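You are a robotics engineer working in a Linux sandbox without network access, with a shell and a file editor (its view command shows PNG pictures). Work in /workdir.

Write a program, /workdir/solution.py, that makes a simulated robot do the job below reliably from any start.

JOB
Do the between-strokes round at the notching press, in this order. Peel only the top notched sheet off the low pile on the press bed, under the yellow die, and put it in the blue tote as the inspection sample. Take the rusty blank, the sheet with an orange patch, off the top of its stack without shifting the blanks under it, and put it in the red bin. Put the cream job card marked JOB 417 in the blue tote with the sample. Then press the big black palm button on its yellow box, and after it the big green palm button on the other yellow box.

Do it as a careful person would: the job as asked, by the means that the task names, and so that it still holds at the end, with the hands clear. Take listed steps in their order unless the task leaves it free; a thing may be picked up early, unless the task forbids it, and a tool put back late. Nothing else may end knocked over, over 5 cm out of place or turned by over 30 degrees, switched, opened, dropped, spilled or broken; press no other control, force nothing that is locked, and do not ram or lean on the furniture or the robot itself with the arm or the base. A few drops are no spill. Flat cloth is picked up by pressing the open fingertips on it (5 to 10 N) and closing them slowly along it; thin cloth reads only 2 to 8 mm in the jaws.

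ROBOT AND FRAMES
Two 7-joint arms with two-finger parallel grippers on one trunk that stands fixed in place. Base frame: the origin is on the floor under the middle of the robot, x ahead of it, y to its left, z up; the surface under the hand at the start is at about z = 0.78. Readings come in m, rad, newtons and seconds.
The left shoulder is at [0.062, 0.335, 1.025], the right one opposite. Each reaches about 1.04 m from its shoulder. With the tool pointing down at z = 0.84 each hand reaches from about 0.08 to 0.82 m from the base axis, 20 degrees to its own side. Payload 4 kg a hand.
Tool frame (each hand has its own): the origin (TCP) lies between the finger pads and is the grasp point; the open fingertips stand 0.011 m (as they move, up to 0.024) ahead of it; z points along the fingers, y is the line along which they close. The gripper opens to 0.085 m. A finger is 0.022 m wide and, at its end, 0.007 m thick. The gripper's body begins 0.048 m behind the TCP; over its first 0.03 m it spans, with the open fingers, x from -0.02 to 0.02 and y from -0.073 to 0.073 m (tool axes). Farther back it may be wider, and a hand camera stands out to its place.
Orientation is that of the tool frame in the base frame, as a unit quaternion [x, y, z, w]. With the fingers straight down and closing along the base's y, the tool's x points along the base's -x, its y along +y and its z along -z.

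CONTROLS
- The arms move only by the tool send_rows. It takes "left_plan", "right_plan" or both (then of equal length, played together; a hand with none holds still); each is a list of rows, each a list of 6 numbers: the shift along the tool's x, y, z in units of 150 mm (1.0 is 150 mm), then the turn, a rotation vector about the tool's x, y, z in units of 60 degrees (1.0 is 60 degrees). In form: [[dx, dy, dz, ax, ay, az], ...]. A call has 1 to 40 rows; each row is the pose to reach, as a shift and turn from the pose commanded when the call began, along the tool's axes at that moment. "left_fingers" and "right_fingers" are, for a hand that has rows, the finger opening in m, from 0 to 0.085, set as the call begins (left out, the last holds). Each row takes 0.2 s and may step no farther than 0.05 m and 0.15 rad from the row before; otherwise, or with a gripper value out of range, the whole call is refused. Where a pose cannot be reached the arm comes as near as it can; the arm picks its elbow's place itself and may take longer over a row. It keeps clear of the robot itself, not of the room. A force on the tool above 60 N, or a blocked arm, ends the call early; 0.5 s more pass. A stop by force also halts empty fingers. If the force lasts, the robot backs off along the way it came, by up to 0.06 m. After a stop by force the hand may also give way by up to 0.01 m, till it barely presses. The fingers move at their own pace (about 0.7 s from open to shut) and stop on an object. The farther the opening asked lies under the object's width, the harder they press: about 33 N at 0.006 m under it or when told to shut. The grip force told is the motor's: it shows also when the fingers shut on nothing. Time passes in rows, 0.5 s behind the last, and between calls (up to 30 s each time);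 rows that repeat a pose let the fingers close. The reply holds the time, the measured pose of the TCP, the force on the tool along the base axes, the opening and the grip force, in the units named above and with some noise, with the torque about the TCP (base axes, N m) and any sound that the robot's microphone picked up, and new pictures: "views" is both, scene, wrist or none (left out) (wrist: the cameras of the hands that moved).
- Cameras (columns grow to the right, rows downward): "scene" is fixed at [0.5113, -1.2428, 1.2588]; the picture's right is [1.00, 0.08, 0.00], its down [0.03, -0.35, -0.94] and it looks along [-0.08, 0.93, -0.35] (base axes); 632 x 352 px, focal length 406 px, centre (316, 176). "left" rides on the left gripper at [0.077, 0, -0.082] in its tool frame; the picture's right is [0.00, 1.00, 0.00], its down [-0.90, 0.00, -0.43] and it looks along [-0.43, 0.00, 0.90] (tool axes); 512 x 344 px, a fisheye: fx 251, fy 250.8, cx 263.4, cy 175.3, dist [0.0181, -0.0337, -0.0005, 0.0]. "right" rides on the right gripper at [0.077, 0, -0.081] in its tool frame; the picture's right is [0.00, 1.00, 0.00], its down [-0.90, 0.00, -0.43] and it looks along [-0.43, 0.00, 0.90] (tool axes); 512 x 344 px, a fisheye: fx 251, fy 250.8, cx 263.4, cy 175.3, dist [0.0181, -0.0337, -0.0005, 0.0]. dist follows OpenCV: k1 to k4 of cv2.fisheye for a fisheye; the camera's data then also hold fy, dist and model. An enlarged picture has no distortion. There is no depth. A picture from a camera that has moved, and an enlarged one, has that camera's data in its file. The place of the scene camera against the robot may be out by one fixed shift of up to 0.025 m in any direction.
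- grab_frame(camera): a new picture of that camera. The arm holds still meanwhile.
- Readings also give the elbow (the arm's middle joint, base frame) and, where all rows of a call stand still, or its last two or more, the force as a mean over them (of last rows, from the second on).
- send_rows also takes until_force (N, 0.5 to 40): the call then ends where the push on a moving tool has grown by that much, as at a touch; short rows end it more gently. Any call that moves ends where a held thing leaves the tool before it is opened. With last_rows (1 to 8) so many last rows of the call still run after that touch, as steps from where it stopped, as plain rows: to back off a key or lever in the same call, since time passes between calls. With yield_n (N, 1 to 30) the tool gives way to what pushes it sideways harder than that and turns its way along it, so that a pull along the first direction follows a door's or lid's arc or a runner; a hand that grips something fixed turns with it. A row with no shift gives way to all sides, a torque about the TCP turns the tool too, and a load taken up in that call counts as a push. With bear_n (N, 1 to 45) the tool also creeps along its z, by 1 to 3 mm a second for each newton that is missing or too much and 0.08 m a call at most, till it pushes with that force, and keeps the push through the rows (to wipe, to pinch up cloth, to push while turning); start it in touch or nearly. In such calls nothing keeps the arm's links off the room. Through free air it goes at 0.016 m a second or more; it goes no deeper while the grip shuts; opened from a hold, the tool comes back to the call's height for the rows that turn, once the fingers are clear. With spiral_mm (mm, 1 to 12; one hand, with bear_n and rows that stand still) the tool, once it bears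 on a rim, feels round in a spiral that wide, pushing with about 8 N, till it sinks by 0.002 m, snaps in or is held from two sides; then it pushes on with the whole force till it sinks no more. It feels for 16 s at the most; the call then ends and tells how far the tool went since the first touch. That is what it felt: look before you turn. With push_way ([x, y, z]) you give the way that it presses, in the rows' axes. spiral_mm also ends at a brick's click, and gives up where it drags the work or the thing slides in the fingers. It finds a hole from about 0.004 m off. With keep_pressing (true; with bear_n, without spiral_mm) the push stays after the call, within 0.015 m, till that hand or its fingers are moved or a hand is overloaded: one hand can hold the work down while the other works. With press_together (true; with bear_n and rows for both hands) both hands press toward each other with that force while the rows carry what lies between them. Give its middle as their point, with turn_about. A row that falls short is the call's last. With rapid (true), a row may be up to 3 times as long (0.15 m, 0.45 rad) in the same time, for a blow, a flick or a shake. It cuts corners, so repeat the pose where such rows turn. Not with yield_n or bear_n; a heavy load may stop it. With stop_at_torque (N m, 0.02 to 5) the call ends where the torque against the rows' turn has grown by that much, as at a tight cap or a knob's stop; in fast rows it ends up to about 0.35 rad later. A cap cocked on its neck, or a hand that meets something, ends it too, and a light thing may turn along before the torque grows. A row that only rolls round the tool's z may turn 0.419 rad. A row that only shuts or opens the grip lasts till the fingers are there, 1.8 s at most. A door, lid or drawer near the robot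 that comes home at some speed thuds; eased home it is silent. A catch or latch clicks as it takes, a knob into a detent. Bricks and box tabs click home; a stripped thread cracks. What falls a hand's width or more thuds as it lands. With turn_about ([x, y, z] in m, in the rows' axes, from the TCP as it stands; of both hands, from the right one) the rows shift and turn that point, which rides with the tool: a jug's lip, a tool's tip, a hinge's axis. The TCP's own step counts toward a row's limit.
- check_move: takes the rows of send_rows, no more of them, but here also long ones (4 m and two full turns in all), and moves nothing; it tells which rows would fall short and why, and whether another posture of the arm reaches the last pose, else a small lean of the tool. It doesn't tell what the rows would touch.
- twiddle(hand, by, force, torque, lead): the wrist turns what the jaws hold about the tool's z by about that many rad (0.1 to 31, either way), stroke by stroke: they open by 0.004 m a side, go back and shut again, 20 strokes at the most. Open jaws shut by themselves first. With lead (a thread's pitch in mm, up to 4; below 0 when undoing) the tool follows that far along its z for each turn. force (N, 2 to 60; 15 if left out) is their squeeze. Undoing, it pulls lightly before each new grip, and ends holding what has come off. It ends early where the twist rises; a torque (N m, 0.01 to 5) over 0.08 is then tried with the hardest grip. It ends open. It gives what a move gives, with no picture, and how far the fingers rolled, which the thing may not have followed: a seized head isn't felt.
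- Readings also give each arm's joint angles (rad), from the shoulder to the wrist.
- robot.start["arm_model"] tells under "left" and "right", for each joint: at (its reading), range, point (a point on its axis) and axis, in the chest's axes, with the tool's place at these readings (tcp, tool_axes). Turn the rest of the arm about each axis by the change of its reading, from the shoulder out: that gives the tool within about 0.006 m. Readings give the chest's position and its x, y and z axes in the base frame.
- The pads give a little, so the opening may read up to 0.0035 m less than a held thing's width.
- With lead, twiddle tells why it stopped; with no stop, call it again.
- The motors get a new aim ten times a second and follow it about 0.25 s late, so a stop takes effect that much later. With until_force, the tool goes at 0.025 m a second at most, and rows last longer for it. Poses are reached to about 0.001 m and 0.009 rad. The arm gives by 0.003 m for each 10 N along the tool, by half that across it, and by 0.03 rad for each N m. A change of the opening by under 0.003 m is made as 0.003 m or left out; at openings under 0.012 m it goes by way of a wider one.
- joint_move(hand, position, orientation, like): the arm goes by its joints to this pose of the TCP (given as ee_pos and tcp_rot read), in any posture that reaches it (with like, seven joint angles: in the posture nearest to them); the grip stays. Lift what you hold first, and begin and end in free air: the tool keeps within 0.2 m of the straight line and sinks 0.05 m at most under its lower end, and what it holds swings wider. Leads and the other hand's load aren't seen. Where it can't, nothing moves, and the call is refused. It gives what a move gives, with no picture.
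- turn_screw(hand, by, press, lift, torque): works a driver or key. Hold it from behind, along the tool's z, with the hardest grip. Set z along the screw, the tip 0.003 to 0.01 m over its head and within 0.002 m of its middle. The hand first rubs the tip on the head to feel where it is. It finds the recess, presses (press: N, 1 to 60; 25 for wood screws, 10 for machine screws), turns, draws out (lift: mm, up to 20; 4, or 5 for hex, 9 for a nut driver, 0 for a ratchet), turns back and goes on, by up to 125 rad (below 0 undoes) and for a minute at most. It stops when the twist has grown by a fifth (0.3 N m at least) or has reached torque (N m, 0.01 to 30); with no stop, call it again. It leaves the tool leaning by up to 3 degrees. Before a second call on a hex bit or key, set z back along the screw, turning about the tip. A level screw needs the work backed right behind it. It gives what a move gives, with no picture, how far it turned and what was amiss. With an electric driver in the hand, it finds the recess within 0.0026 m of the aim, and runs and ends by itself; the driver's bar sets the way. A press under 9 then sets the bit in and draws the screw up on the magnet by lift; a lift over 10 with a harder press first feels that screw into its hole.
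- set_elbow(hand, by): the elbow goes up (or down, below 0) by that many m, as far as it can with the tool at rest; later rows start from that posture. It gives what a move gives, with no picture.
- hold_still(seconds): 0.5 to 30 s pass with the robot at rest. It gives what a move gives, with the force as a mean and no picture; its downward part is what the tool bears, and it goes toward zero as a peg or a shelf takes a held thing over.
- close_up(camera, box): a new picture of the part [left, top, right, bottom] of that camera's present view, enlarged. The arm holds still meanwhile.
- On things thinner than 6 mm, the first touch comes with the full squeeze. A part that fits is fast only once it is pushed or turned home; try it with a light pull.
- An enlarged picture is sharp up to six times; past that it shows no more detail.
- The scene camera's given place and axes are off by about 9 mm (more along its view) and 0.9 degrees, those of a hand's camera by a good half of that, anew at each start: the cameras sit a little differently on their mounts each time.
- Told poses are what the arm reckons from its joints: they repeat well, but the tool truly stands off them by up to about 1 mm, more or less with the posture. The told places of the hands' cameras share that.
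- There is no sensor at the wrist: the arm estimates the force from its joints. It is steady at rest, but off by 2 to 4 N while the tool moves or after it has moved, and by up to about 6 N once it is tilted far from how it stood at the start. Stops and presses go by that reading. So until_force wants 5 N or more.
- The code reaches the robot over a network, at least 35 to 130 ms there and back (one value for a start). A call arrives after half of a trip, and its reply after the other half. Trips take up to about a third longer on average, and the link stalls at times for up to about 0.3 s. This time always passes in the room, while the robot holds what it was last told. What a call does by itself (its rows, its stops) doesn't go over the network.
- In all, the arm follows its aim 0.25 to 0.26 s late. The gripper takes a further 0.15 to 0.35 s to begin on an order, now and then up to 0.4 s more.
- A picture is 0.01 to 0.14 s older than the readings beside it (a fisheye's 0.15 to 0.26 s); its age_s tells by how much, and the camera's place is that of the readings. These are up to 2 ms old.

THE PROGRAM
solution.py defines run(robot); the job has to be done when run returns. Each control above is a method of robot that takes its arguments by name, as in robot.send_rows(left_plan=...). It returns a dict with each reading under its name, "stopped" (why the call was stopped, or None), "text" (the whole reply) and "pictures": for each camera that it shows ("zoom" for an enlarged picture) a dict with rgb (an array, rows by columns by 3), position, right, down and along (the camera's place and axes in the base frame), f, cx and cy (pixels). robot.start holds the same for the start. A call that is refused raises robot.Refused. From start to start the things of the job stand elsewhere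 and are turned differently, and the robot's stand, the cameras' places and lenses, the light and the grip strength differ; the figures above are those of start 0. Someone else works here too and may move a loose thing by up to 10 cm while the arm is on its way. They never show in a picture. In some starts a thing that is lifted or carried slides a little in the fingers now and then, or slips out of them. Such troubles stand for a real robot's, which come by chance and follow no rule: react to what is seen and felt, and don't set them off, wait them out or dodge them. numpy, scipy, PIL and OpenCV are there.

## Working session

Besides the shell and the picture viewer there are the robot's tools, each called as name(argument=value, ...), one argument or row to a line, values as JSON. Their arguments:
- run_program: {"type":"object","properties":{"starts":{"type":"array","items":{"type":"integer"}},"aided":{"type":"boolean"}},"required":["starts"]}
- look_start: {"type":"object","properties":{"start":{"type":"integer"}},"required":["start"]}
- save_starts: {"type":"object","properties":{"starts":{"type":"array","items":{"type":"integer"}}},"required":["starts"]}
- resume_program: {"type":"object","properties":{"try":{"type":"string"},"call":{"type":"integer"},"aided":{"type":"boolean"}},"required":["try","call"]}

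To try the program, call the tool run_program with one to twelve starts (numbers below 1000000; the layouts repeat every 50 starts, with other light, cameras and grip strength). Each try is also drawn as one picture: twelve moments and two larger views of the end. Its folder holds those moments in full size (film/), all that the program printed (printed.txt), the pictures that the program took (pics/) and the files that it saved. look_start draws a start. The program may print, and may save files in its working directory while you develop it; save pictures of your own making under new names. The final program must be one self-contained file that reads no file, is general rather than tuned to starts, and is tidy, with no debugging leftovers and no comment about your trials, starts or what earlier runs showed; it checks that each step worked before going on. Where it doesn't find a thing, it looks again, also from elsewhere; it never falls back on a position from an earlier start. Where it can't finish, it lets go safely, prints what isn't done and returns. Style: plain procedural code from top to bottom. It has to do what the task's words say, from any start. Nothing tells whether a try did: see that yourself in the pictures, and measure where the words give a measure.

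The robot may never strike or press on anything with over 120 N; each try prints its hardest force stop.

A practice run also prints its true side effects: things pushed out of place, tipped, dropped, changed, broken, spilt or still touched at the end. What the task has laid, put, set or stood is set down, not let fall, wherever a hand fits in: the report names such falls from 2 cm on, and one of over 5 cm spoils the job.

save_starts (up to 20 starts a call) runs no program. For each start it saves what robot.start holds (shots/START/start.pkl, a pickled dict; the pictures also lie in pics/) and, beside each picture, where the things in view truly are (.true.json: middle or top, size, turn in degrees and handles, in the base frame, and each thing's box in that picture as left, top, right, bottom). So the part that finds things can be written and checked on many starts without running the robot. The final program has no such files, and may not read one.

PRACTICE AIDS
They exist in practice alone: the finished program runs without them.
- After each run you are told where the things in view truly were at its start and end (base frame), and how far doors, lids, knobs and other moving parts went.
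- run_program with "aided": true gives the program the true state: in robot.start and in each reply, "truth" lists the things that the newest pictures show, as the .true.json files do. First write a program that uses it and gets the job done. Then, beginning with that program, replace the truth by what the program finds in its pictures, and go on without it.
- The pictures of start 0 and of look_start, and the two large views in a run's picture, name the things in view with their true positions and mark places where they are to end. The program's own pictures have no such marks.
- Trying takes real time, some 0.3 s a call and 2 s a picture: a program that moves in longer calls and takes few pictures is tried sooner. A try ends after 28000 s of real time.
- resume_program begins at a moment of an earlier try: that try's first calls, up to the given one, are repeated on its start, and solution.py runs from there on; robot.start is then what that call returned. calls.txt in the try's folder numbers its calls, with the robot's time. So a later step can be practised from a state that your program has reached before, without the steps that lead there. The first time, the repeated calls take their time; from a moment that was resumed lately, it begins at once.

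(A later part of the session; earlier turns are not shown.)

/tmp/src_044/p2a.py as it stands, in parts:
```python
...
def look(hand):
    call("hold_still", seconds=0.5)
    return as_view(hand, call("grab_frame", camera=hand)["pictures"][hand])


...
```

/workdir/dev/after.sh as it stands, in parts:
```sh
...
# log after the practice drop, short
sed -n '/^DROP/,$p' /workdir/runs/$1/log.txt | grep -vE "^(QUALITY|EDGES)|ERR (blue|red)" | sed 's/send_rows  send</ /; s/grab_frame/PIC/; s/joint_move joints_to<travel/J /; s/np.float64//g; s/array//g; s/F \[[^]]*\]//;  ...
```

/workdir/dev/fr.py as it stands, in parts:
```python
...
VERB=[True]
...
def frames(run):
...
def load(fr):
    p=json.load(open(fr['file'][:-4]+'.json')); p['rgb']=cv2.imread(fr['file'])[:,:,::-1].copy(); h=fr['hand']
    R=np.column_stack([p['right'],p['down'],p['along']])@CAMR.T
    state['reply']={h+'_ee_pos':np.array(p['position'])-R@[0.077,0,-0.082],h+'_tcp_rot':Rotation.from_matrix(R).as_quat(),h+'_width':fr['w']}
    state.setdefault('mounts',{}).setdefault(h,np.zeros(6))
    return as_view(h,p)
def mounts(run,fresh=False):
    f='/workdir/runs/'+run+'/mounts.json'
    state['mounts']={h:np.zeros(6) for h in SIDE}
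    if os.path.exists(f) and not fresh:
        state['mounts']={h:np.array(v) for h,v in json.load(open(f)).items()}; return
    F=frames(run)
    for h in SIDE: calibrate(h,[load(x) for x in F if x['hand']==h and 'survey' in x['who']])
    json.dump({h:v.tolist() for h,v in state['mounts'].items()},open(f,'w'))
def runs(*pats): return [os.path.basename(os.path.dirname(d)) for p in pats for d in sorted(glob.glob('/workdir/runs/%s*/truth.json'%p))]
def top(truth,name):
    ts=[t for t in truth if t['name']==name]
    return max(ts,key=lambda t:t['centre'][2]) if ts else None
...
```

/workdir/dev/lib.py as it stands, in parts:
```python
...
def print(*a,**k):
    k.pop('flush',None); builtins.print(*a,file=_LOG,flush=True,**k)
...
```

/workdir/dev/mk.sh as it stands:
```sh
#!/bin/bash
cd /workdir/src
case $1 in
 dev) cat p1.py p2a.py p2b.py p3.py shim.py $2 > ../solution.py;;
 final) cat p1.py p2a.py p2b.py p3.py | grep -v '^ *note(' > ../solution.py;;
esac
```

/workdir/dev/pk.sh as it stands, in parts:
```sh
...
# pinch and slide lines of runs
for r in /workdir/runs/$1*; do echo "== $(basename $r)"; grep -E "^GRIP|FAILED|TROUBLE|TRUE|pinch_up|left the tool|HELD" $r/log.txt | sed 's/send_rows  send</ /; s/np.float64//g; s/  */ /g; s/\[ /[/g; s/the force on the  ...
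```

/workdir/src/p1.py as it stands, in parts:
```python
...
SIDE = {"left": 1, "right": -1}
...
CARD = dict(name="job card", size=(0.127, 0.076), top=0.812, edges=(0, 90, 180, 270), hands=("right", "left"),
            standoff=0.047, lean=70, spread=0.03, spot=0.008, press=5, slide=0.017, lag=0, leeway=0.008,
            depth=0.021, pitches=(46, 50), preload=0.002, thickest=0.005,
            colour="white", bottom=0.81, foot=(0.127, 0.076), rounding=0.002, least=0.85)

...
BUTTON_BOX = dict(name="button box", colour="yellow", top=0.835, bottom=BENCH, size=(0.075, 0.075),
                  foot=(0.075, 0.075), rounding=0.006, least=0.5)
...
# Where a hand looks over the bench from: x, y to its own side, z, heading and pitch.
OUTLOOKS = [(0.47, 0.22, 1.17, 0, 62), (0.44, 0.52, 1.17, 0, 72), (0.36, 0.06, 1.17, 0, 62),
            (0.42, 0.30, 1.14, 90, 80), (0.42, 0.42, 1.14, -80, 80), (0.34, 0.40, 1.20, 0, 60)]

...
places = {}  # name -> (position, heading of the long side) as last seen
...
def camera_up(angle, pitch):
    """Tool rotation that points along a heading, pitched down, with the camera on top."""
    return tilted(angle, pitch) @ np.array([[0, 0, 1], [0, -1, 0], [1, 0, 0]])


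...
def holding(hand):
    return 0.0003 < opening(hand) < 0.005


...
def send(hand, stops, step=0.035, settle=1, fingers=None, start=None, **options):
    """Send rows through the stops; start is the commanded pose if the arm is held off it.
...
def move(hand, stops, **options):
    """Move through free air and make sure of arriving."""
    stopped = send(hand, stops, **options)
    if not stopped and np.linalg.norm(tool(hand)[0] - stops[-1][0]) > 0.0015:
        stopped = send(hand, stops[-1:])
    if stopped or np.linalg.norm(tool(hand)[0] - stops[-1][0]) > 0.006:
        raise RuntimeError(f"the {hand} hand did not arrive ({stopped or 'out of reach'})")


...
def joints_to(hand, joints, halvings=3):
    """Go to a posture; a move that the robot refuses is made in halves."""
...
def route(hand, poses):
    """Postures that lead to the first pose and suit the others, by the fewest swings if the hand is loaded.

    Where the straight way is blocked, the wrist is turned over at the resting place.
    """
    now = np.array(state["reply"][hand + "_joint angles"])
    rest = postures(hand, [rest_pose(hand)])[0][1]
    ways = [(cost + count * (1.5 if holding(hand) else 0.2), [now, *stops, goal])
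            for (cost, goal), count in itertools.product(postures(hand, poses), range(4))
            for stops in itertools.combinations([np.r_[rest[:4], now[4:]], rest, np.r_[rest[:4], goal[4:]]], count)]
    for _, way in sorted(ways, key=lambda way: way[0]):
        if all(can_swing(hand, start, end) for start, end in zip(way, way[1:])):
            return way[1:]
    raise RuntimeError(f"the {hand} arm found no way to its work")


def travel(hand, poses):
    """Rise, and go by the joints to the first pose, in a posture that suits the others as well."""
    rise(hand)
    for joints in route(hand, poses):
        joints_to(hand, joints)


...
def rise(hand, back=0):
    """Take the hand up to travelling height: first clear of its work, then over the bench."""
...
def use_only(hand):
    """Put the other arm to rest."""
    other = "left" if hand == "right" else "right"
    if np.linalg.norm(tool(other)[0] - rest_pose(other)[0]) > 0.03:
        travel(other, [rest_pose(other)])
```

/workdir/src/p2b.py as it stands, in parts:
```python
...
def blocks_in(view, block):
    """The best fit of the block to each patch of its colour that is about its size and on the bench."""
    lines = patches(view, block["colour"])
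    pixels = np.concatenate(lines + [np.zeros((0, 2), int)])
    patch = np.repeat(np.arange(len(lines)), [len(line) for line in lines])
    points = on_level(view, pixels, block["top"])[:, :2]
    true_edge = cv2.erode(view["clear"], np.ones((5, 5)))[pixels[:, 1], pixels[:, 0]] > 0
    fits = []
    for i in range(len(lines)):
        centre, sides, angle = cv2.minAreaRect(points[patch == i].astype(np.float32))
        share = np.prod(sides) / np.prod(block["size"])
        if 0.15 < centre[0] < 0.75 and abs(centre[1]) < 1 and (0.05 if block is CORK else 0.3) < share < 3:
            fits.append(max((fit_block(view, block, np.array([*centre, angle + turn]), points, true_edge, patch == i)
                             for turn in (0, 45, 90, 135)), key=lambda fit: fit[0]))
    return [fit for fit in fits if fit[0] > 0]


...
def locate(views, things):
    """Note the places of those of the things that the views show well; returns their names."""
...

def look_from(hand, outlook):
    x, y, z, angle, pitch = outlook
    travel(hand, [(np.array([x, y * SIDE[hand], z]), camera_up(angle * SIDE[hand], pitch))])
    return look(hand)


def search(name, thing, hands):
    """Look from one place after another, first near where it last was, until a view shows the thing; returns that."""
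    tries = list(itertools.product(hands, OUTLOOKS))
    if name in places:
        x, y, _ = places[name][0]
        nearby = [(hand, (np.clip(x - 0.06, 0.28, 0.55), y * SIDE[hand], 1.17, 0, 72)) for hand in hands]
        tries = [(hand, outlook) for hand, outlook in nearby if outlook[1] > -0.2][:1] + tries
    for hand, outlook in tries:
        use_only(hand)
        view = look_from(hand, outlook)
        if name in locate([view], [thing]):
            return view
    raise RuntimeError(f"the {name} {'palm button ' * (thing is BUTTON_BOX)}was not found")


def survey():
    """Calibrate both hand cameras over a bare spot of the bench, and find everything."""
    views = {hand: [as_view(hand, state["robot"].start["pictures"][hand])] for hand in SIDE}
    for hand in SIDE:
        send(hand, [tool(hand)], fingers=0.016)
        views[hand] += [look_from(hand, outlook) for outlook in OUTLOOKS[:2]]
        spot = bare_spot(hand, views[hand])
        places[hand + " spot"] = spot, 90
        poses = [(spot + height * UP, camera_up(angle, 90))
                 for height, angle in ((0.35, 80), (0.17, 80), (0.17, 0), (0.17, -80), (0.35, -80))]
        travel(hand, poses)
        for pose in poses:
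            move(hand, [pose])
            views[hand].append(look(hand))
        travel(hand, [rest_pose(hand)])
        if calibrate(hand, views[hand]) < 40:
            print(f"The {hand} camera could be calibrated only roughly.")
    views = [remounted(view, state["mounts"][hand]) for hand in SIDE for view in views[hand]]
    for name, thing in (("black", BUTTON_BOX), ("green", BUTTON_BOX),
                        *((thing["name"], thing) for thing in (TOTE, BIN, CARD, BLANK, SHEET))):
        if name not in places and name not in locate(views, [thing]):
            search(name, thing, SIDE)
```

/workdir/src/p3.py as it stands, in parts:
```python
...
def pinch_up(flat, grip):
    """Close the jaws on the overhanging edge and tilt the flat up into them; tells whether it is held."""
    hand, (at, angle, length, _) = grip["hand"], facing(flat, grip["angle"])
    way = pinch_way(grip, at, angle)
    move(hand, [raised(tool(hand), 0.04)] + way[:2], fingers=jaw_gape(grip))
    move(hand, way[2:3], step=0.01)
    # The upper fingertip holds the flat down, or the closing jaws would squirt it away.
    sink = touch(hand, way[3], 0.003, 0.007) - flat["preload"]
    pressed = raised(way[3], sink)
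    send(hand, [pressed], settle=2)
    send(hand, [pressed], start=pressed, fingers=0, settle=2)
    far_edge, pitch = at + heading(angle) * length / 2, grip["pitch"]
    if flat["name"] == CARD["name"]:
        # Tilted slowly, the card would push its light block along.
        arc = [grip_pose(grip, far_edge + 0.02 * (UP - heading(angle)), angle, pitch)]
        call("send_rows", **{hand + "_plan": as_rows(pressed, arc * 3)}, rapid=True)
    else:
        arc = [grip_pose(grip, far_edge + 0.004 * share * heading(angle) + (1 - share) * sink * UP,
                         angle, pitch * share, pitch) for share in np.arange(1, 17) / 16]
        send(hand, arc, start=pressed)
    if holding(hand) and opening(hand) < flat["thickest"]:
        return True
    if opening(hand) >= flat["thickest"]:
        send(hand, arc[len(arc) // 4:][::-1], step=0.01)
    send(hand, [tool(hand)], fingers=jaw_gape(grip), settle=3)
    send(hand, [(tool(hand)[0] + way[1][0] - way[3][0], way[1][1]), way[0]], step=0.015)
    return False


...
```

View /tmp/v.png

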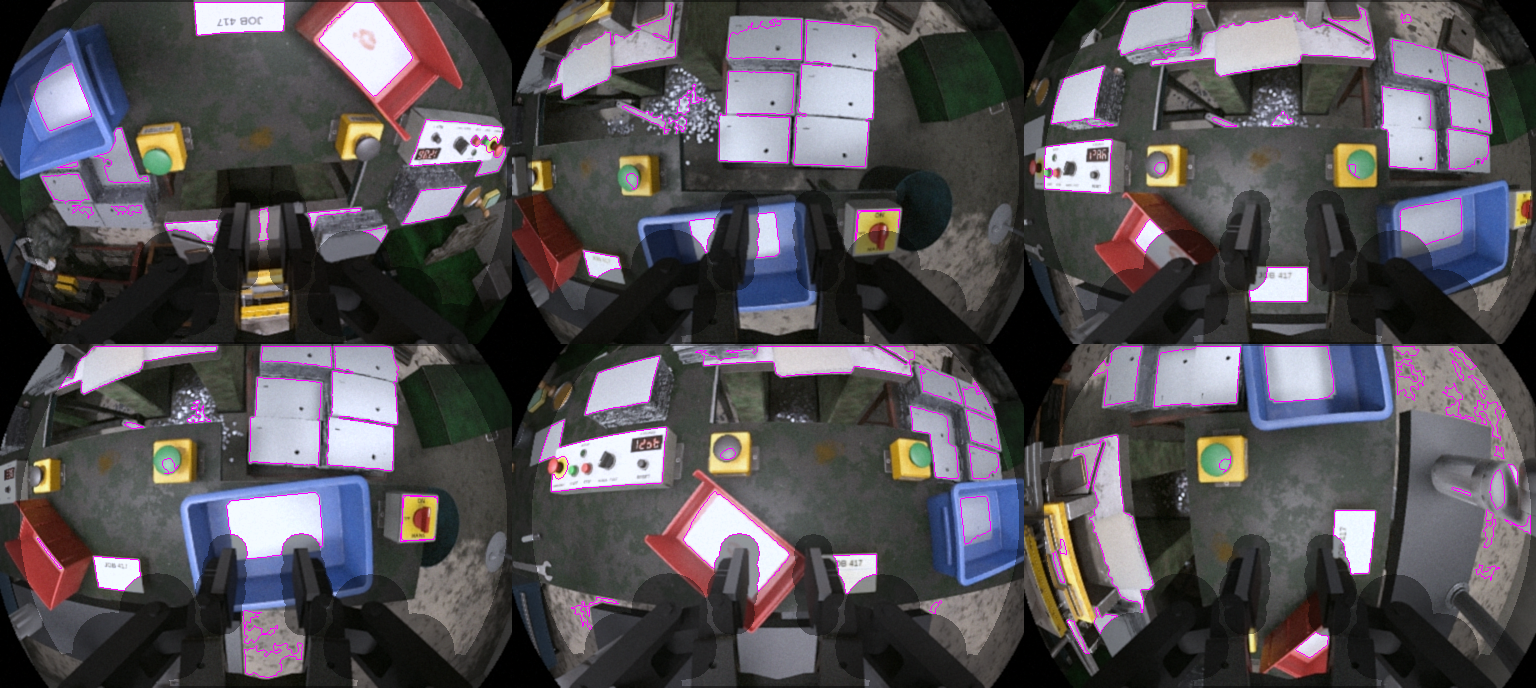

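```bash
cd /workdir; python - <<'E'
p=open('src/p1.py').read()
p=p.replace('''OUTLOOKS = [(0.47, 0.22, 1.17, 0, 62), (0.44, 0.52, 1.17, 0, 72), (0.36, 0.06, 1.17, 0, 62),
            (0.42, 0.30, 1.14, 90, 80), (0.42, 0.42, 1.14, -80, 80), (0.34, 0.40, 1.20, 0, 60)]''',
'''OUTLOOKS = [(0.47, 0.22, 1.17, 0, 62), (0.44, 0.52, 1.17, 0, 72), (0.32, 0.05, 1.17, 0, 80),
            (0.32, 0.32, 1.17, 0, 80), (0.32, 0.60, 1.17, 0, 80), (0.42, 0.30, 1.14, 90, 80),
            (0.42, 0.42, 1.14, -80, 80), (0.34, 0.40, 1.20, 0, 60)]''')
p=p.replace('''    stopped = send(hand, stops, **options)
    if not stopped and np''','''    empty = not holding(hand)
    stopped = send(hand, stops, **options)
    if empty and "left the tool" in (stopped or ""):  # what had slipped still leant on the fingers
        stopped = send(hand, stops, **options)
    if not stopped and np''')
p=p.replace('''    """Postures that lead to the first pose and suit the others, by the fewest swings if the hand is loaded.
''','''    """Postures, if any, that lead to the first pose and suit the others; the fewest if the hand is loaded.
''')
p=p.replace('''            return way[1:]
    raise RuntimeError(f"the {hand} arm found no way to its work")
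''','''            return way[1:]
    return []
''')
p=p.replace('''    for joints in route(hand, poses):
        joints_to(hand, joints)
''','''    way = route(hand, poses)
    if not way:
        raise RuntimeError(f"the {hand} arm found no way to its work")
    for joints in way:
        joints_to(hand, joints)
''')
open('src/p1.py','w').write(p)

p=open('src/p2b.py').read()
p=p.replace('''    fits = []
    for i in range(len(lines)):''','''    farthest = places["black"][0][0] + 0.03 if "black" in places else 0.75
    fits = []
    for i in range(len(lines)):''')
p=p.replace("0.15 < centre[0] < 0.75 and","0.15 < centre[0] < farthest and")
a=p.index("def look_from"); b=p.index("def survey")
p=p[:a]+'''def look_from(hand, outlook):
    """The view from there, or from where the hand is if it finds no way there."""
    x, y, z, angle, pitch = outlook
    rise(hand)
    for joints in route(hand, [(np.array([x, y * SIDE[hand], z]), camera_up(angle * SIDE[hand], pitch))]):
        joints_to(hand, joints)
    return look(hand)


def search(name, thing, hands):
    """Look from one place after another, first near where it last was, until a view shows the thing; returns that."""
    tries = list(itertools.product(hands, OUTLOOKS))
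    if name in places:
        x, y, _ = places[name][0]
        nearby = [(hand, (np.clip(x - 0.05, 0.28, 0.55), y * SIDE[hand], 1.17, 0, 80)) for hand in hands]
        tries = [(hand, outlook) for hand, outlook in nearby if outlook[1] > -0.2][:1] + tries
    for hand, outlook in tries:
        use_only(hand)
        view = look_from(hand, outlook)
        if name in locate([view], [thing]):
            return view
    raise RuntimeError(f"the {name} {'palm button ' * (thing is BUTTON_BOX)}was not found")


'''+p[b:]
open('src/p2b.py','w').write(p)
E
cat > /tmp/fp.py <<'E'
exec(open('/workdir/dev/fr.py').read())
VERB[0]=False
import pickle
out=[]
R=runs('053','054','057','059')[int(sys.argv[1])::2]
for r in R:
    mounts(r); F=frames(r); last={}
    for fr in F:
        for n in ('black palm button','job card','dispatch tote','reject bin'):
            t=top(fr['truth'],n)
            if t: last.setdefault(n,np.array(t['centre']))
    places.clear(); places['black']=last['black palm button'],0
    for fr in F:
        for n in last:
            t=top(fr['truth'],n)
            if t: last[n]=np.array(t['centre'])
        if abs(last['job card'][2]-0.811)>0.002: break
        if any(w in fr['who'] for w in ('draw_out','hover')): continue
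        v=load(fr)
        for q,a,g in blocks_in(v,CARD):
            out.append((r,fr['file'][-13:],fr['who'][1:2],q,np.linalg.norm((a-last['job card'])[:2]),a,np.linalg.norm((a-last['dispatch tote'])[:2]),np.linalg.norm((a-last['reject bin'])[:2])))
pickle.dump(out,open('/tmp/fp%s.pkl'%sys.argv[1],'wb'))
E
(timeout 570 python /tmp/fp.py 0 & timeout 570 python /tmp/fp.py 1; wait); python - <<'E'
import pickle,numpy as np
o=pickle.load(open('/tmp/fp0.pkl','rb'))+pickle.load(open('/tmp/fp1.pkl','rb'))
f=sorted([x for x in o if x[4]>0.02],key=lambda x:-x[3])
for x in f[:14]: print(x[0],x[1],x[2],round(x[3],2),'d %.3f'%x[4],x[5].round(2),'tote %.2f bin %.2f'%x[6:8])
t=np.array([(x[3],x[4]) for x in o if x[4]<0.02]); 
for lo in (0.5,0.6,0.7,0.8,0.9): m=(t[:,0]>lo)&(t[:,0]<=lo+0.1); print(lo,m.sum(),(1000*np.percentile(t[m,1],[50,90,100])).round(1))
E
```

```text
059_start256 000_right.png [] 0.74 d 0.475 [ 0.57 -0.49  0.81] tote 0.19 bin 0.82
057_start245 206_right.png ['look_from'] 0.71 d 0.345 [ 0.53 -0.54  0.81] tote 0.23 bin 0.60
059_start259 000_right.png [] 0.69 d 0.473 [0.55 0.19 0.81] tote 0.78 bin 0.26
059_start256 107_right.png ['seen_in'] 0.69 d 0.455 [ 0.65 -0.41  0.81] tote 0.27 bin 0.76
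059_start262 175_right.png ['look_from'] 0.65 d 0.228 [0.35 0.03 0.81] tote 0.58 bin 0.01
057_start247 /030_left.png ['survey'] 0.65 d 0.981 [0.17 0.81 0.81] tote 1.39 bin 0.60
054_start230 000_right.png [] 0.64 d 0.724 [ 0.53 -0.69  0.81] tote 0.38 bin 1.09
059_start261 /160_left.png ['seen_in'] 0.63 d 0.545 [0.55 0.17 0.81] tote 0.80 bin 0.35
054_start227 050_right.png ['survey'] 0.62 d 0.726 [ 0.53 -0.65  0.81] tote 0.45 bin 1.01
059_start258 172_right.png ['approach'] 0.62 d 0.448 [ 0.55 -0.64  0.81] tote 0.22 bin 0.63
057_start245 236_right.png ['look_from'] 0.62 d 0.313 [0.33 0.01 0.81] tote 0.69 bin 0.02
057_start251 223_right.png ['look_from'] 0.62 d 0.421 [0.52 0.26 0.81] tote 0.87 bin 0.23
054_start227 057_right.png ['survey'] 0.61 d 0.790 [ 0.54 -0.71  0.81] tote 0.51 bin 1.07
059_start258 000_right.png [] 0.61 d 0.451 [ 0.53 -0.65  0.81] tote 0.22 bin 0.63
0.5 53 [1.8 3.8 4.8]
0.6 12 [2.7 5.  7.4]
0.7 61 [2.1 3.6 4.6]
0.8 17 [2.2 3.5 6.1]
0.9 171 [1.7 3.5 7.3]
```

```bash
cd /workdir; sed -i 's/rounding=0.002, least=0.85)/rounding=0.002, least=0.75)/' src/p1.py; sed -i 's/far_edge + 0.02 \* (UP - heading(angle))/far_edge + 0.02 * UP - 0.008 * heading(angle)/' src/p3.py; cat > src/t10.py <<'E'

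_transfer = transfer
def transfer(flat, box):
    if flat is not CARD: return
    _transfer(flat, box)
def seen_in(hand, flat, box): return True
def press_button(colour):
    if colour == "black": look_from("right", (0.32, -places["job card"][0][1], 1.17, 0, 80))
E
dev/mk.sh dev t10.py
```

```text
(no output)
```

run_program(
  starts=[245,248,250,251,256,260,226,262],
  aided=true,
)

```text
start 245: the program ran to its end; ended at 189 s after 80 calls; force stops 0; side effects: none; picture: runs/060_start245/film.png
truly, at the start (base frame, m): notched sheet middle [0.819, -0.203, 0.787], turned -77.0 degrees; dispatch tote middle [0.343, -0.675, 0.84], turned -118.0 degrees; rusty blank middle [0.702, 0.234, 0.88], turned -90.0 degrees; reject bin middle [0.326, 0.027, 0.843], turned -1.0 degrees; job card middle [0.3, -0.324, 0.811], turned -90.0 degrees; black palm button middle [0.535, -0.02, 0.849], slid to -0.0 (shut 0.0, open 0.006); green palm button middle [0.535, -0.4, 0.849], slid to -0.0 (shut 0.0, open 0.006); sanding block middle [0.3, -0.324, 0.795], turned -90.0 degrees; counter reset button middle [0.515, 0.155, 0.852], slid to -0.0 (shut 0.0, open 0.005); mode selector middle [0.53, 0.25, 0.854], turned to 0.0 degrees (shut 0.0, open 60.0)
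truly, at the end (base frame, m): notched sheet middle [0.819, -0.203, 0.787], turned -77.0 degrees; dispatch tote middle [0.343, -0.675, 0.84], turned -118.0 degrees; rusty blank middle [0.702, 0.234, 0.88], turned -90.0 degrees; reject bin middle [0.326, 0.027, 0.843], turned -1.0 degrees; job card middle [0.315, -0.731, 0.785], turned -118.0 degrees; black palm button middle [0.535, -0.02, 0.849], slid to -0.0 (shut 0.0, open 0.006); green palm button middle [0.535, -0.4, 0.849], slid to -0.0 (shut 0.0, open 0.006); sanding block middle [0.301, -0.319, 0.795], turned -90.0 degrees; big spanner middle [0.255, 0.674, 0.785], turned -88.0 degrees; marker pen middle [0.35, 0.65, 0.789], turned -82.0 degrees
truly, parts that move: black palm button slides from 0 (shut) to 6 (open) mm: -0 at the start, -0 to -0 on the way, -0 at the end; green palm button slides from 0 (shut) to 6 (open) mm: -0 at the start, -0 to -0 on the way, -0 at the end; counter reset button slides from 0 (shut) to 5 (open) mm: -0 at the start, -0 to -0 on the way, -0 at the end; mode selector turns from 0 (shut) to 60 (open) degrees: 0 at the start, 0 to 0 on the way, 0 at the end; stop button slides from 0 (shut) to 5 (open) mm: -0 at the start, -0 to -0 on the way, -0 at the end; start button slides from 0 (shut) to 5 (open) mm: -0 at the start, -0 to -0 on the way, -0 at the end; emergency stop knob slides from 0 (shut) to 8 (open) mm: 0 at the start, 0 to 0 on the way, 0 at the end; mains isolator turns from 0 (shut) to 90 (open) degrees: 90 at the start, 90 to 90 on the way, 90 at the end
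The round is done.

start 248: the program ran to its end; ended at 190 s after 82 calls; force stops 0; side effects: none; picture: runs/060_start248/film.png
truly, at the start (base frame, m): notched sheet middle [0.819, -0.203, 0.787], turned -77.0 degrees; dispatch tote middle [0.355, -0.646, 0.84], turned 7.0 degrees; rusty blank middle [0.702, 0.234, 0.88], turned -90.0 degrees; reject bin middle [0.332, -0.002, 0.842], turned -110.0 degrees; job card middle [0.3, -0.28, 0.811], turned -90.0 degrees; black palm button middle [0.535, -0.02, 0.849], slid to -0.0 (shut 0.0, open 0.006); green palm button middle [0.535, -0.4, 0.849], slid to -0.0 (shut 0.0, open 0.006); counter reset button middle [0.515, 0.155, 0.852], slid to -0.0 (shut 0.0, open 0.005); mode selector middle [0.53, 0.25, 0.854], turned to 0.0 degrees (shut 0.0, open 60.0); sanding block middle [0.3, -0.28, 0.795], turned -90.0 degrees; steel blank middle [0.702, 0.234, 0.879], turned -91.0 degrees; steel blank middle [0.702, 0.234, 0.878], turned -91.0 degrees; stop button middle [0.52, 0.315, 0.852], slid to -0.0 (shut 0.0, open 0.005); steel blank middle [0.701, 0.235, 0.875], turned -92.0 degrees; steel blank middle [0.702, 0.235, 0.876], turned -91.0 degrees; strapped blank bundle middle [0.703, 0.236, 0.859], turned -92.0 degrees
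truly, at the end (base frame, m): notched sheet middle [0.819, -0.203, 0.787], turned -77.0 degrees; dispatch tote middle [0.355, -0.646, 0.84], turned 7.0 degrees; rusty blank middle [0.702, 0.234, 0.88], turned -90.0 degrees; reject bin middle [0.332, -0.002, 0.842], turned -110.0 degrees; job card middle [0.422, -0.634, 0.785], turned -172.0 degrees; black palm button middle [0.535, -0.02, 0.849], slid to -0.0 (shut 0.0, open 0.006); green palm button middle [0.535, -0.4, 0.849], slid to -0.0 (shut 0.0, open 0.006); sanding block middle [0.3, -0.286, 0.795], turned -90.0 degrees; big spanner middle [0.255, 0.674, 0.785], turned -88.0 degrees; marker pen middle [0.35, 0.65, 0.789], turned -82.0 degrees
truly, parts that move: black palm button slides from 0 (shut) to 6 (open) mm: -0 at the start, -0 to -0 on the way, -0 at the end; green palm button slides from 0 (shut) to 6 (open) mm: -0 at the start, -0 to -0 on the way, -0 at the end; counter reset button slides from 0 (shut) to 5 (open) mm: -0 at the start, -0 to -0 on the way, -0 at the end; mode selector turns from 0 (shut) to 60 (open) degrees: 0 at the start, 0 to 0 on the way, 0 at the end; stop button slides from 0 (shut) to 5 (open) mm: -0 at the start, -0 to -0 on the way, -0 at the end; start button slides from 0 (shut) to 5 (open) mm: -0 at the start, -0 to -0 on the way, -0 at the end; emergency stop knob slides from 0 (shut) to 8 (open) mm: 0 at the start, 0 to 0 on the way, 0 at the end; mains isolator turns from 0 (shut) to 90 (open) degrees: 90 at the start, 90 to 90 on the way, 90 at the end
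The round is done.

start 250: the program ran to its end; ended at 189 s after 81 calls; force stops 0; side effects: none; picture: runs/060_start250/film.png
truly, at the start (base frame, m): notched sheet middle [0.869, -0.153, 0.787], turned -77.0 degrees; dispatch tote middle [0.415, -0.668, 0.84], turned 27.0 degrees; rusty blank middle [0.752, 0.284, 0.88], turned -90.0 degrees; reject bin middle [0.361, -0.059, 0.842], turned 71.0 degrees; job card middle [0.35, -0.267, 0.811], turned -90.0 degrees; black palm button middle [0.585, 0.03, 0.849], slid to -0.0 (shut 0.0, open 0.006); green palm button middle [0.585, -0.35, 0.849], slid to -0.0 (shut 0.0, open 0.006); counter reset button middle [0.565, 0.205, 0.852], slid to -0.0 (shut 0.0, open 0.005); mode selector middle [0.58, 0.3, 0.854], turned to 0.0 degrees (shut 0.0, open 60.0); sanding block middle [0.35, -0.267, 0.795], turned -90.0 degrees; stop button middle [0.57, 0.365, 0.852], slid to -0.0 (shut 0.0, open 0.005); steel blank middle [0.752, 0.284, 0.879], turned -91.0 degrees; steel blank middle [0.752, 0.284, 0.879], turned -91.0 degrees; steel blank middle [0.752, 0.284, 0.878], turned -91.0 degrees; steel blank middle [0.751, 0.285, 0.875], turned -92.0 degrees; steel blank middle [0.752, 0.285, 0.876], turned -91.0 degrees
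truly, at the end (base frame, m): notched sheet middle [0.869, -0.153, 0.787], turned -77.0 degrees; dispatch tote middle [0.419, -0.667, 0.84], turned 27.0 degrees; rusty blank middle [0.752, 0.284, 0.88], turned -90.0 degrees; reject bin middle [0.361, -0.059, 0.842], turned 71.0 degrees; job card middle [0.481, -0.633, 0.785], turned -153.0 degrees; black palm button middle [0.585, 0.03, 0.849], slid to -0.0 (shut 0.0, open 0.006); green palm button middle [0.585, -0.35, 0.849], slid to -0.0 (shut 0.0, open 0.006); sanding block middle [0.35, -0.272, 0.795], turned -91.0 degrees; big spanner middle [0.305, 0.724, 0.785], turned -88.0 degrees; marker pen middle [0.4, 0.7, 0.789], turned -82.0 degrees
truly, parts that move: black palm button slides from 0 (shut) to 6 (open) mm: -0 at the start, -0 to -0 on the way, -0 at the end; green palm button slides from 0 (shut) to 6 (open) mm: -0 at the start, -0 to -0 on the way, -0 at the end; counter reset button slides from 0 (shut) to 5 (open) mm: -0 at the start, -0 to -0 on the way, -0 at the end; mode selector turns from 0 (shut) to 60 (open) degrees: 0 at the start, 0 to 0 on the way, 0 at the end; stop button slides from 0 (shut) to 5 (open) mm: -0 at the start, -0 to -0 on the way, -0 at the end; start button slides from 0 (shut) to 5 (open) mm: -0 at the start, -0 to -0 on the way, -0 at the end; emergency stop knob slides from 0 (shut) to 8 (open) mm: 0 at the start, 0 to 0 on the way, 0 at the end; mains isolator turns from 0 (shut) to 90 (open) degrees: 90 at the start, 90 to 90 on the way, 90 at the end
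The round is done.

start 251: the program ran to its end; ended at 189 s after 81 calls; force stops 0; side effects: none; picture: runs/060_start251/film.png
truly, at the start (base frame, m): notched sheet middle [0.819, -0.153, 0.787], turned -77.0 degrees; dispatch tote middle [0.33, -0.59, 0.84], turned 8.0 degrees; rusty blank middle [0.702, 0.284, 0.88], turned -90.0 degrees; reject bin middle [0.316, 0.354, 0.842], turned 137.0 degrees; job card middle [0.338, -0.09, 0.811], turned -90.0 degrees; black palm button middle [0.535, 0.03, 0.849], slid to -0.0 (shut 0.0, open 0.006); green palm button middle [0.535, -0.35, 0.849], slid to -0.0 (shut 0.0, open 0.006); counter reset button middle [0.515, 0.205, 0.852], slid to -0.0 (shut 0.0, open 0.005); mode selector middle [0.53, 0.3, 0.854], turned to 0.0 degrees (shut 0.0, open 60.0); stop button middle [0.52, 0.365, 0.852], slid to -0.0 (shut 0.0, open 0.005); sanding block middle [0.338, -0.09, 0.795], turned -90.0 degrees
truly, at the end (base frame, m): notched sheet middle [0.819, -0.153, 0.787], turned -77.0 degrees; dispatch tote middle [0.338, -0.589, 0.84], turned 8.0 degrees; rusty blank middle [0.702, 0.284, 0.88], turned -90.0 degrees; reject bin middle [0.316, 0.354, 0.842], turned 137.0 degrees; black palm button middle [0.535, 0.03, 0.849], slid to -0.0 (shut 0.0, open 0.006); green palm button middle [0.535, -0.35, 0.849], slid to -0.0 (shut 0.0, open 0.006); sanding block middle [0.337, -0.094, 0.795], turned -90.0 degrees; big spanner middle [0.255, 0.724, 0.785], turned -88.0 degrees; marker pen middle [0.35, 0.7, 0.789], turned -82.0 degrees
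truly, parts that move: black palm button slides from 0 (shut) to 6 (open) mm: -0 at the start, -0 to -0 on the way, -0 at the end; green palm button slides from 0 (shut) to 6 (open) mm: -0 at the start, -0 to -0 on the way, -0 at the end; counter reset button slides from 0 (shut) to 5 (open) mm: -0 at the start, -0 to -0 on the way, -0 at the end; mode selector turns from 0 (shut) to 60 (open) degrees: 0 at the start, 0 to 0 on the way, 0 at the end; stop button slides from 0 (shut) to 5 (open) mm: -0 at the start, -0 to -0 on the way, -0 at the end; start button slides from 0 (shut) to 5 (open) mm: -0 at the start, -0 to -0 on the way, -0 at the end; emergency stop knob slides from 0 (shut) to 8 (open) mm: 0 at the start, 0 to 0 on the way, 0 at the end; mains isolator turns from 0 (shut) to 90 (open) degrees: 90 at the start, 90 to 90 on the way, 90 at the end
The round is done.

start 256: the program ran to its end; ended at 191 s after 81 calls; force stops 0; side effects: none; picture: runs/060_start256/film.png
truly, at the start (base frame, m): notched sheet middle [0.869, -0.003, 0.787], turned -77.0 degrees; dispatch tote middle [0.382, -0.451, 0.84], turned 90.0 degrees; rusty blank middle [0.752, 0.434, 0.88], turned -90.0 degrees; reject bin middle [0.436, 0.318, 0.843], turned -179.0 degrees; job card middle [0.35, -0.068, 0.811], turned -90.0 degrees; black palm button middle [0.585, 0.18, 0.849], slid to -0.0 (shut 0.0, open 0.006); green palm button middle [0.585, -0.2, 0.849], slid to -0.0 (shut 0.0, open 0.006); sanding block middle [0.35, -0.068, 0.795], turned -90.0 degrees; counter reset button middle [0.565, 0.355, 0.852], slid to -0.0 (shut 0.0, open 0.005)
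truly, at the end (base frame, m): notched sheet middle [0.869, -0.003, 0.787], turned -77.0 degrees; dispatch tote middle [0.382, -0.451, 0.84], turned 90.0 degrees; rusty blank middle [0.752, 0.434, 0.88], turned -90.0 degrees; reject bin middle [0.436, 0.318, 0.843], turned -179.0 degrees; job card middle [0.382, -0.392, 0.785], turned -90.0 degrees; black palm button middle [0.585, 0.18, 0.849], slid to -0.0 (shut 0.0, open 0.006); green palm button middle [0.585, -0.2, 0.849], slid to -0.0 (shut 0.0, open 0.006); sanding block middle [0.351, -0.069, 0.795], turned -90.0 degrees; big spanner middle [0.305, 0.874, 0.785], turned -88.0 degrees
truly, parts that move: black palm button slides from 0 (shut) to 6 (open) mm: -0 at the start, -0 to -0 on the way, -0 at the end; green palm button slides from 0 (shut) to 6 (open) mm: -0 at the start, -0 to -0 on the way, -0 at the end; counter reset button slides from 0 (shut) to 5 (open) mm: -0 at the start, -0 to -0 on the way, -0 at the end; mode selector turns from 0 (shut) to 60 (open) degrees: 0 at the start, 0 to 0 on the way, 0 at the end; stop button slides from 0 (shut) to 5 (open) mm: -0 at the start, -0 to -0 on the way, -0 at the end; start button slides from 0 (shut) to 5 (open) mm: -0 at the start, -0 to -0 on the way, -0 at the end; emergency stop knob slides from 0 (shut) to 8 (open) mm: 0 at the start, 0 to 0 on the way, 0 at the end; mains isolator turns from 0 (shut) to 90 (open) degrees: 90 at the start, 90 to 90 on the way, 90 at the end
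The round is done.

start 260: the program ran to its end; ended at 198 s after 81 calls; force stops 0; side effects: none; picture: runs/060_start260/film.png
truly, at the start (base frame, m): notched sheet middle [0.819, -0.153, 0.787], turned -77.0 degrees; dispatch tote middle [0.398, -0.598, 0.84], turned 88.0 degrees; rusty blank middle [0.702, 0.284, 0.88], turned -90.0 degrees; reject bin middle [0.315, 0.138, 0.843], turned -84.0 degrees; job card middle [0.3, -0.234, 0.811], turned -90.0 degrees; black palm button middle [0.535, 0.03, 0.849], slid to -0.0 (shut 0.0, open 0.006); green palm button middle [0.535, -0.35, 0.849], slid to -0.0 (shut 0.0, open 0.006); counter reset button middle [0.515, 0.205, 0.852], slid to -0.0 (shut 0.0, open 0.005); mode selector middle [0.53, 0.3, 0.854], turned to 0.0 degrees (shut 0.0, open 60.0); sanding block middle [0.3, -0.234, 0.795], turned -90.0 degrees
truly, at the end (base frame, m): notched sheet middle [0.819, -0.153, 0.787], turned -77.0 degrees; dispatch tote middle [0.398, -0.598, 0.84], turned 88.0 degrees; rusty blank middle [0.702, 0.284, 0.88], turned -90.0 degrees; reject bin middle [0.315, 0.138, 0.843], turned -84.0 degrees; job card middle [0.395, -0.658, 0.785], turned -92.0 degrees; black palm button middle [0.535, 0.03, 0.849], slid to -0.0 (shut 0.0, open 0.006); green palm button middle [0.535, -0.35, 0.849], slid to -0.0 (shut 0.0, open 0.006); sanding block middle [0.301, -0.227, 0.795], turned -90.0 degrees; big spanner middle [0.255, 0.724, 0.785], turned -88.0 degrees; marker pen middle [0.35, 0.7, 0.789], turned -82.0 degrees
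truly, parts that move: black palm button slides from 0 (shut) to 6 (open) mm: -0 at the start, -0 to -0 on the way, -0 at the end; green palm button slides from 0 (shut) to 6 (open) mm: -0 at the start, -0 to -0 on the way, -0 at the end; counter reset button slides from 0 (shut) to 5 (open) mm: -0 at the start, -0 to -0 on the way, -0 at the end; mode selector turns from 0 (shut) to 60 (open) degrees: 0 at the start, 0 to 0 on the way, 0 at the end; stop button slides from 0 (shut) to 5 (open) mm: -0 at the start, -0 to -0 on the way, -0 at the end; start button slides from 0 (shut) to 5 (open) mm: -0 at the start, -0 to -0 on the way, -0 at the end; emergency stop knob slides from 0 (shut) to 8 (open) mm: 0 at the start, 0 to 0 on the way, 0 at the end; mains isolator turns from 0 (shut) to 90 (open) degrees: 90 at the start, 90 to 90 on the way, 90 at the end
The round is done.

start 226: the program ran to its end; ended at 193 s after 81 calls; force stops 0; side effects: none; picture: runs/060_start226/film.png
truly, at the start (base frame, m): notched sheet middle [0.819, -0.153, 0.787], turned -77.0 degrees; dispatch tote middle [0.368, -0.332, 0.84], turned 98.0 degrees; rusty blank middle [0.702, 0.284, 0.88], turned -90.0 degrees; reject bin middle [0.368, 0.278, 0.842], turned 7.0 degrees; job card middle [0.3, -0.011, 0.811], turned -90.0 degrees; black palm button middle [0.535, 0.03, 0.849], slid to -0.0 (shut 0.0, open 0.006); green palm button middle [0.535, -0.35, 0.849], slid to -0.0 (shut 0.0, open 0.006); counter reset button middle [0.515, 0.205, 0.852], slid to -0.0 (shut 0.0, open 0.005); mode selector middle [0.53, 0.3, 0.854], turned to 0.0 degrees (shut 0.0, open 60.0); sanding block middle [0.3, -0.011, 0.795], turned -90.0 degrees
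truly, at the end (base frame, m): notched sheet middle [0.819, -0.153, 0.787], turned -77.0 degrees; dispatch tote middle [0.368, -0.332, 0.84], turned 97.0 degrees; rusty blank middle [0.702, 0.284, 0.88], turned -90.0 degrees; reject bin middle [0.368, 0.278, 0.842], turned 7.0 degrees; job card middle [0.359, -0.274, 0.785], turned -171.0 degrees; black palm button middle [0.535, 0.03, 0.849], slid to -0.0 (shut 0.0, open 0.006); green palm button middle [0.535, -0.35, 0.849], slid to -0.0 (shut 0.0, open 0.006); sanding block middle [0.305, -0.012, 0.795], turned -90.0 degrees; big spanner middle [0.255, 0.724, 0.785], turned -88.0 degrees; marker pen middle [0.35, 0.7, 0.789], turned -82.0 degrees; counter reset button middle [0.515, 0.205, 0.852], slid to -0.0 (shut 0.0, open 0.005)
truly, parts that move: black palm button slides from 0 (shut) to 6 (open) mm: -0 at the start, -0 to -0 on the way, -0 at the end; green palm button slides from 0 (shut) to 6 (open) mm: -0 at the start, -0 to -0 on the way, -0 at the end; counter reset button slides from 0 (shut) to 5 (open) mm: -0 at the start, -0 to -0 on the way, -0 at the end; mode selector turns from 0 (shut) to 60 (open) degrees: 0 at the start, 0 to 0 on the way, 0 at the end; stop button slides from 0 (shut) to 5 (open) mm: -0 at the start, -0 to -0 on the way, -0 at the end; start button slides from 0 (shut) to 5 (open) mm: -0 at the start, -0 to -0 on the way, -0 at the end; emergency stop knob slides from 0 (shut) to 8 (open) mm: 0 at the start, 0 to 0 on the way, 0 at the end; mains isolator turns from 0 (shut) to 90 (open) degrees: 90 at the start, 90 to 90 on the way, 90 at the end
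The round is done.

start 262: the program ran to its end; ended at 202 s after 80 calls; force stops 0; side effects: none; picture: runs/060_start262/film.png
truly, at the start (base frame, m): notched sheet middle [0.819, -0.153, 0.787], turned -77.0 degrees; dispatch tote middle [0.389, -0.549, 0.84], turned -83.0 degrees; rusty blank middle [0.702, 0.284, 0.88], turned -90.0 degrees; reject bin middle [0.352, 0.023, 0.842], turned 141.0 degrees; job card middle [0.3, -0.195, 0.811], turned -90.0 degrees; black palm button middle [0.535, 0.03, 0.849], slid to -0.0 (shut 0.0, open 0.006); green palm button middle [0.535, -0.35, 0.849], slid to -0.0 (shut 0.0, open 0.006); counter reset button middle [0.515, 0.205, 0.852], slid to -0.0 (shut 0.0, open 0.005); sanding block middle [0.3, -0.195, 0.795], turned -90.0 degrees; mode selector middle [0.53, 0.3, 0.854], turned to 0.0 degrees (shut 0.0, open 60.0); steel blank middle [0.702, 0.284, 0.879], turned -91.0 degrees; steel blank middle [0.702, 0.284, 0.879], turned -91.0 degrees; stop button middle [0.52, 0.365, 0.852], slid to -0.0 (shut 0.0, open 0.005); steel blank middle [0.701, 0.285, 0.875], turned -92.0 degrees; steel blank middle [0.702, 0.285, 0.876], turned -91.0 degrees; strapped blank bundle middle [0.703, 0.286, 0.859], turned -92.0 degrees
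truly, at the end (base frame, m): notched sheet middle [0.819, -0.153, 0.787], turned -77.0 degrees; dispatch tote middle [0.389, -0.549, 0.84], turned -83.0 degrees; rusty blank middle [0.702, 0.284, 0.88], turned -90.0 degrees; reject bin middle [0.352, 0.023, 0.842], turned 141.0 degrees; job card middle [0.433, -0.543, 0.785], turned 97.0 degrees; black palm button middle [0.535, 0.03, 0.849], slid to -0.0 (shut 0.0, open 0.006); green palm button middle [0.535, -0.35, 0.849], slid to -0.0 (shut 0.0, open 0.006); sanding block middle [0.303, -0.196, 0.795], turned -90.0 degrees; big spanner middle [0.255, 0.724, 0.785], turned -88.0 degrees; marker pen middle [0.35, 0.7, 0.789], turned -82.0 degrees
truly, parts that move: black palm button slides from 0 (shut) to 6 (open) mm: -0 at the start, -0 to -0 on the way, -0 at the end; green palm button slides from 0 (shut) to 6 (open) mm: -0 at the start, -0 to -0 on the way, -0 at the end; counter reset button slides from 0 (shut) to 5 (open) mm: -0 at the start, -0 to -0 on the way, -0 at the end; mode selector turns from 0 (shut) to 60 (open) degrees: 0 at the start, 0 to 0 on the way, 0 at the end; stop button slides from 0 (shut) to 5 (open) mm: -0 at the start, -0 to -0 on the way, -0 at the end; start button slides from 0 (shut) to 5 (open) mm: -0 at the start, -0 to -0 on the way, -0 at the end; emergency stop knob slides from 0 (shut) to 8 (open) mm: 0 at the start, 0 to 0 on the way, 0 at the end; mains isolator turns from 0 (shut) to 90 (open) degrees: 90 at the start, 90 to 90 on the way, 90 at the end
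The round is done.
```

```bash
cd /workdir; ls runs | tail -9 | tr '\n' ' '; echo; grep -n "0.008 \* heading" src/p3.py; for r in runs/060*; do echo "== $(basename $r)"; grep -E "^(GRIP|PUT|TROUBLE|FAILED)|HELD|lower<set_down|left the tool" $r/log.txt | sed 's/np.float64//g; s/  */ /g; s/\(\.[0-9][0-9][0-9]\)[0-9]*/\1/g; s/HELD job card//; s/send_rows send<//; s/the force on the tool change/T/' | uniq | cut -c1-95 | tr '\n' ';'; echo; done
```

```text
059_start262 060_start226 060_start245 060_start248 060_start250 060_start251 060_start256 060_start260 060_start262 
182:        arc = [grip_pose(grip, far_edge + 0.02 * UP - 0.008 * heading(angle), angle, pitch)]
== 060_start226
GRIP ['right', (179.896), 46, -1, 0, 0.0] 3.328;  [-0.002 0. 0.041];  [-0.002 -0. 0.041];PUT 0 66 True [2.12, 2.42, 2.56, 3.0, 3.24, 3.3, 3.8, 3.81, 4.5, 4.56, 5.19, 5.32, 5.44, 5.49];  [-0.002 -0. 0.041];  [-0.002 0. 0.04 ];  [-0.002 -0. 0.041]; 75 180.7 r lower<set_down [ 0.360 -0.275 0.856] F [-1.4 -0.6 1.9] w 0.002 18.7 T;  [-0.002 -0. 0.041];
== 060_start245
GRIP ['right', (270.220), 50, 1, 0, 0.0] 3.018;  [0.001 0. 0.065];  [0.001 0.001 0.065];PUT 2 46 True [1.67, 1.97, 2.25, 2.44, 2.74, 2.87, 2.89, 3.16, 3.2, 3.5, 3.79, 3.93, 4.18, 4.41;  [ 0.001 -0.001 0.065];  [ 0.001 -0. 0.065];  [0.001 0. 0.065]; 74 179.0 r lower<set_down [ 0.332 -0.695 0.872] F [1.3 0.1 1.3] w 0.002 19.2 ;  [0.001 0.002 0.065];
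== 060_start248
GRIP ['right', (90.226), 46, -1, 0, 0.0] 3.343;  [-0.002 -0. 0.064];  [-0.002 0.001 0.065];  [-0.002 0.001 0.064];PUT 0 46 True [1.68, 1.89, 2.11, 2.25, 2.37, 2.69, 2.95, 2.96, 3.26, 3.29, 3.32, 3.54, 4.1, 4.2;  [-0. 0. 0.068];  [0. 0. 0.069];  [-0. -0. 0.069]; 76 179.5 r lower<set_down [ 0.380 -0.641 0.872] F [ 0. -1.1 2.9] w 0.002 18.3 ;  [-0. -0.004 0.069];
== 060_start250
GRIP ['right', (90.531), 46, -1, 0, 0.0] 2.347;  [ 0. -0.004 0.08 ];  [ 0. -0.004 0.081];PUT 0 46 True [1.85, 2.15, 2.29, 2.67, 2.94, 2.94, 3.07, 3.24, 3.39, 3.69, 4.4, 4.8, 5.32, 5.7];  [ 0. -0.004 0.084]; 75 177.8 r lower<set_down [ 0.433 -0.658 0.873] F [-1.3 -2. 1.8] w 0.000 31.3 ;  [-0. -0.01 0.083];
== 060_start251
GRIP ['right', (89.833), 46, -1, 0, 0.0] 2.632;  [0.001 0. 0.065];  [-0.002 -0.001 0.07 ];PUT 0 46 True [1.56, 1.82, 1.91, 2.21, 2.32, 2.51, 2.81, 2.81, 2.92, 3.02, 3.32, 3.76, 4.06, 4.;  [-0.005 -0.003 0.078];  [-0.006 -0.003 0.078];  [-0.006 -0.003 0.083]; 75 176.4 r lower<set_down [ 0.351 -0.583 0.872] F [-2.1 0.3 2. ] w 0.001 31.1 ;  [-0.006 -0.012 0.082];
== 060_start256
GRIP ['right', (89.451), 50, -1, 0, 0.0] 2.829;  [0.002 0. 0.065];  [ 0.001 -0. 0.065];PUT 0 46 True [1.66, 1.96, 2.08, 2.39, 2.52, 2.69, 2.82, 2.88, 3.7, 3.72, 4.0, 4.02, 5.08, 5.17;  [ 0.002 -0. 0.066];  [0.002 0. 0.065];  [0.001 0. 0.066]; 75 179.2 r lower<set_down [ 0.380 -0.425 0.875] F [ 0. 1.5 -0.2] w 0.002 34.8 T;  [0.001 0. 0.065];
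== 060_start260
GRIP ['right', (270.354), 46, 1, 0, 0.0] 2.573;  [0.001 0. 0.066];  [0.001 0.001 0.065];PUT 0 46 True [1.61, 1.91, 2.21, 2.3, 2.43, 2.78, 2.98, 3.06, 3.08, 3.28, 3.39, 3.61, 3.94, 4.2;  [0.001 0. 0.065];  [0. 0. 0.065]; 74 184.1 r lower<set_down [ 0.396 -0.621 0.873] F [-2.9 1.2 5.2] w 0.002 26.0 ;  [0.001 0.002 0.065];
== 060_start262
GRIP ['right', (179.749), 46, -1, 0, 0.0] 3.003;  [-0. -0. 0.041];  [-0.001 0. 0.041];PUT 3 62 True [1.99, 2.53, 2.54, 2.65, 2.66, 2.68, 2.91, 2.95, 3.18, 3.23, 3.56, 3.62, 3.8, 3.9;  [-0.001 -0. 0.041];  [-0. -0. 0.042]; 74 189.7 r lower<set_down [ 0.426 -0.544 0.853] F [-0.2 -0.2 1.6] w 0.002 31.9 T;  [-0.001 -0. 0.042];
```

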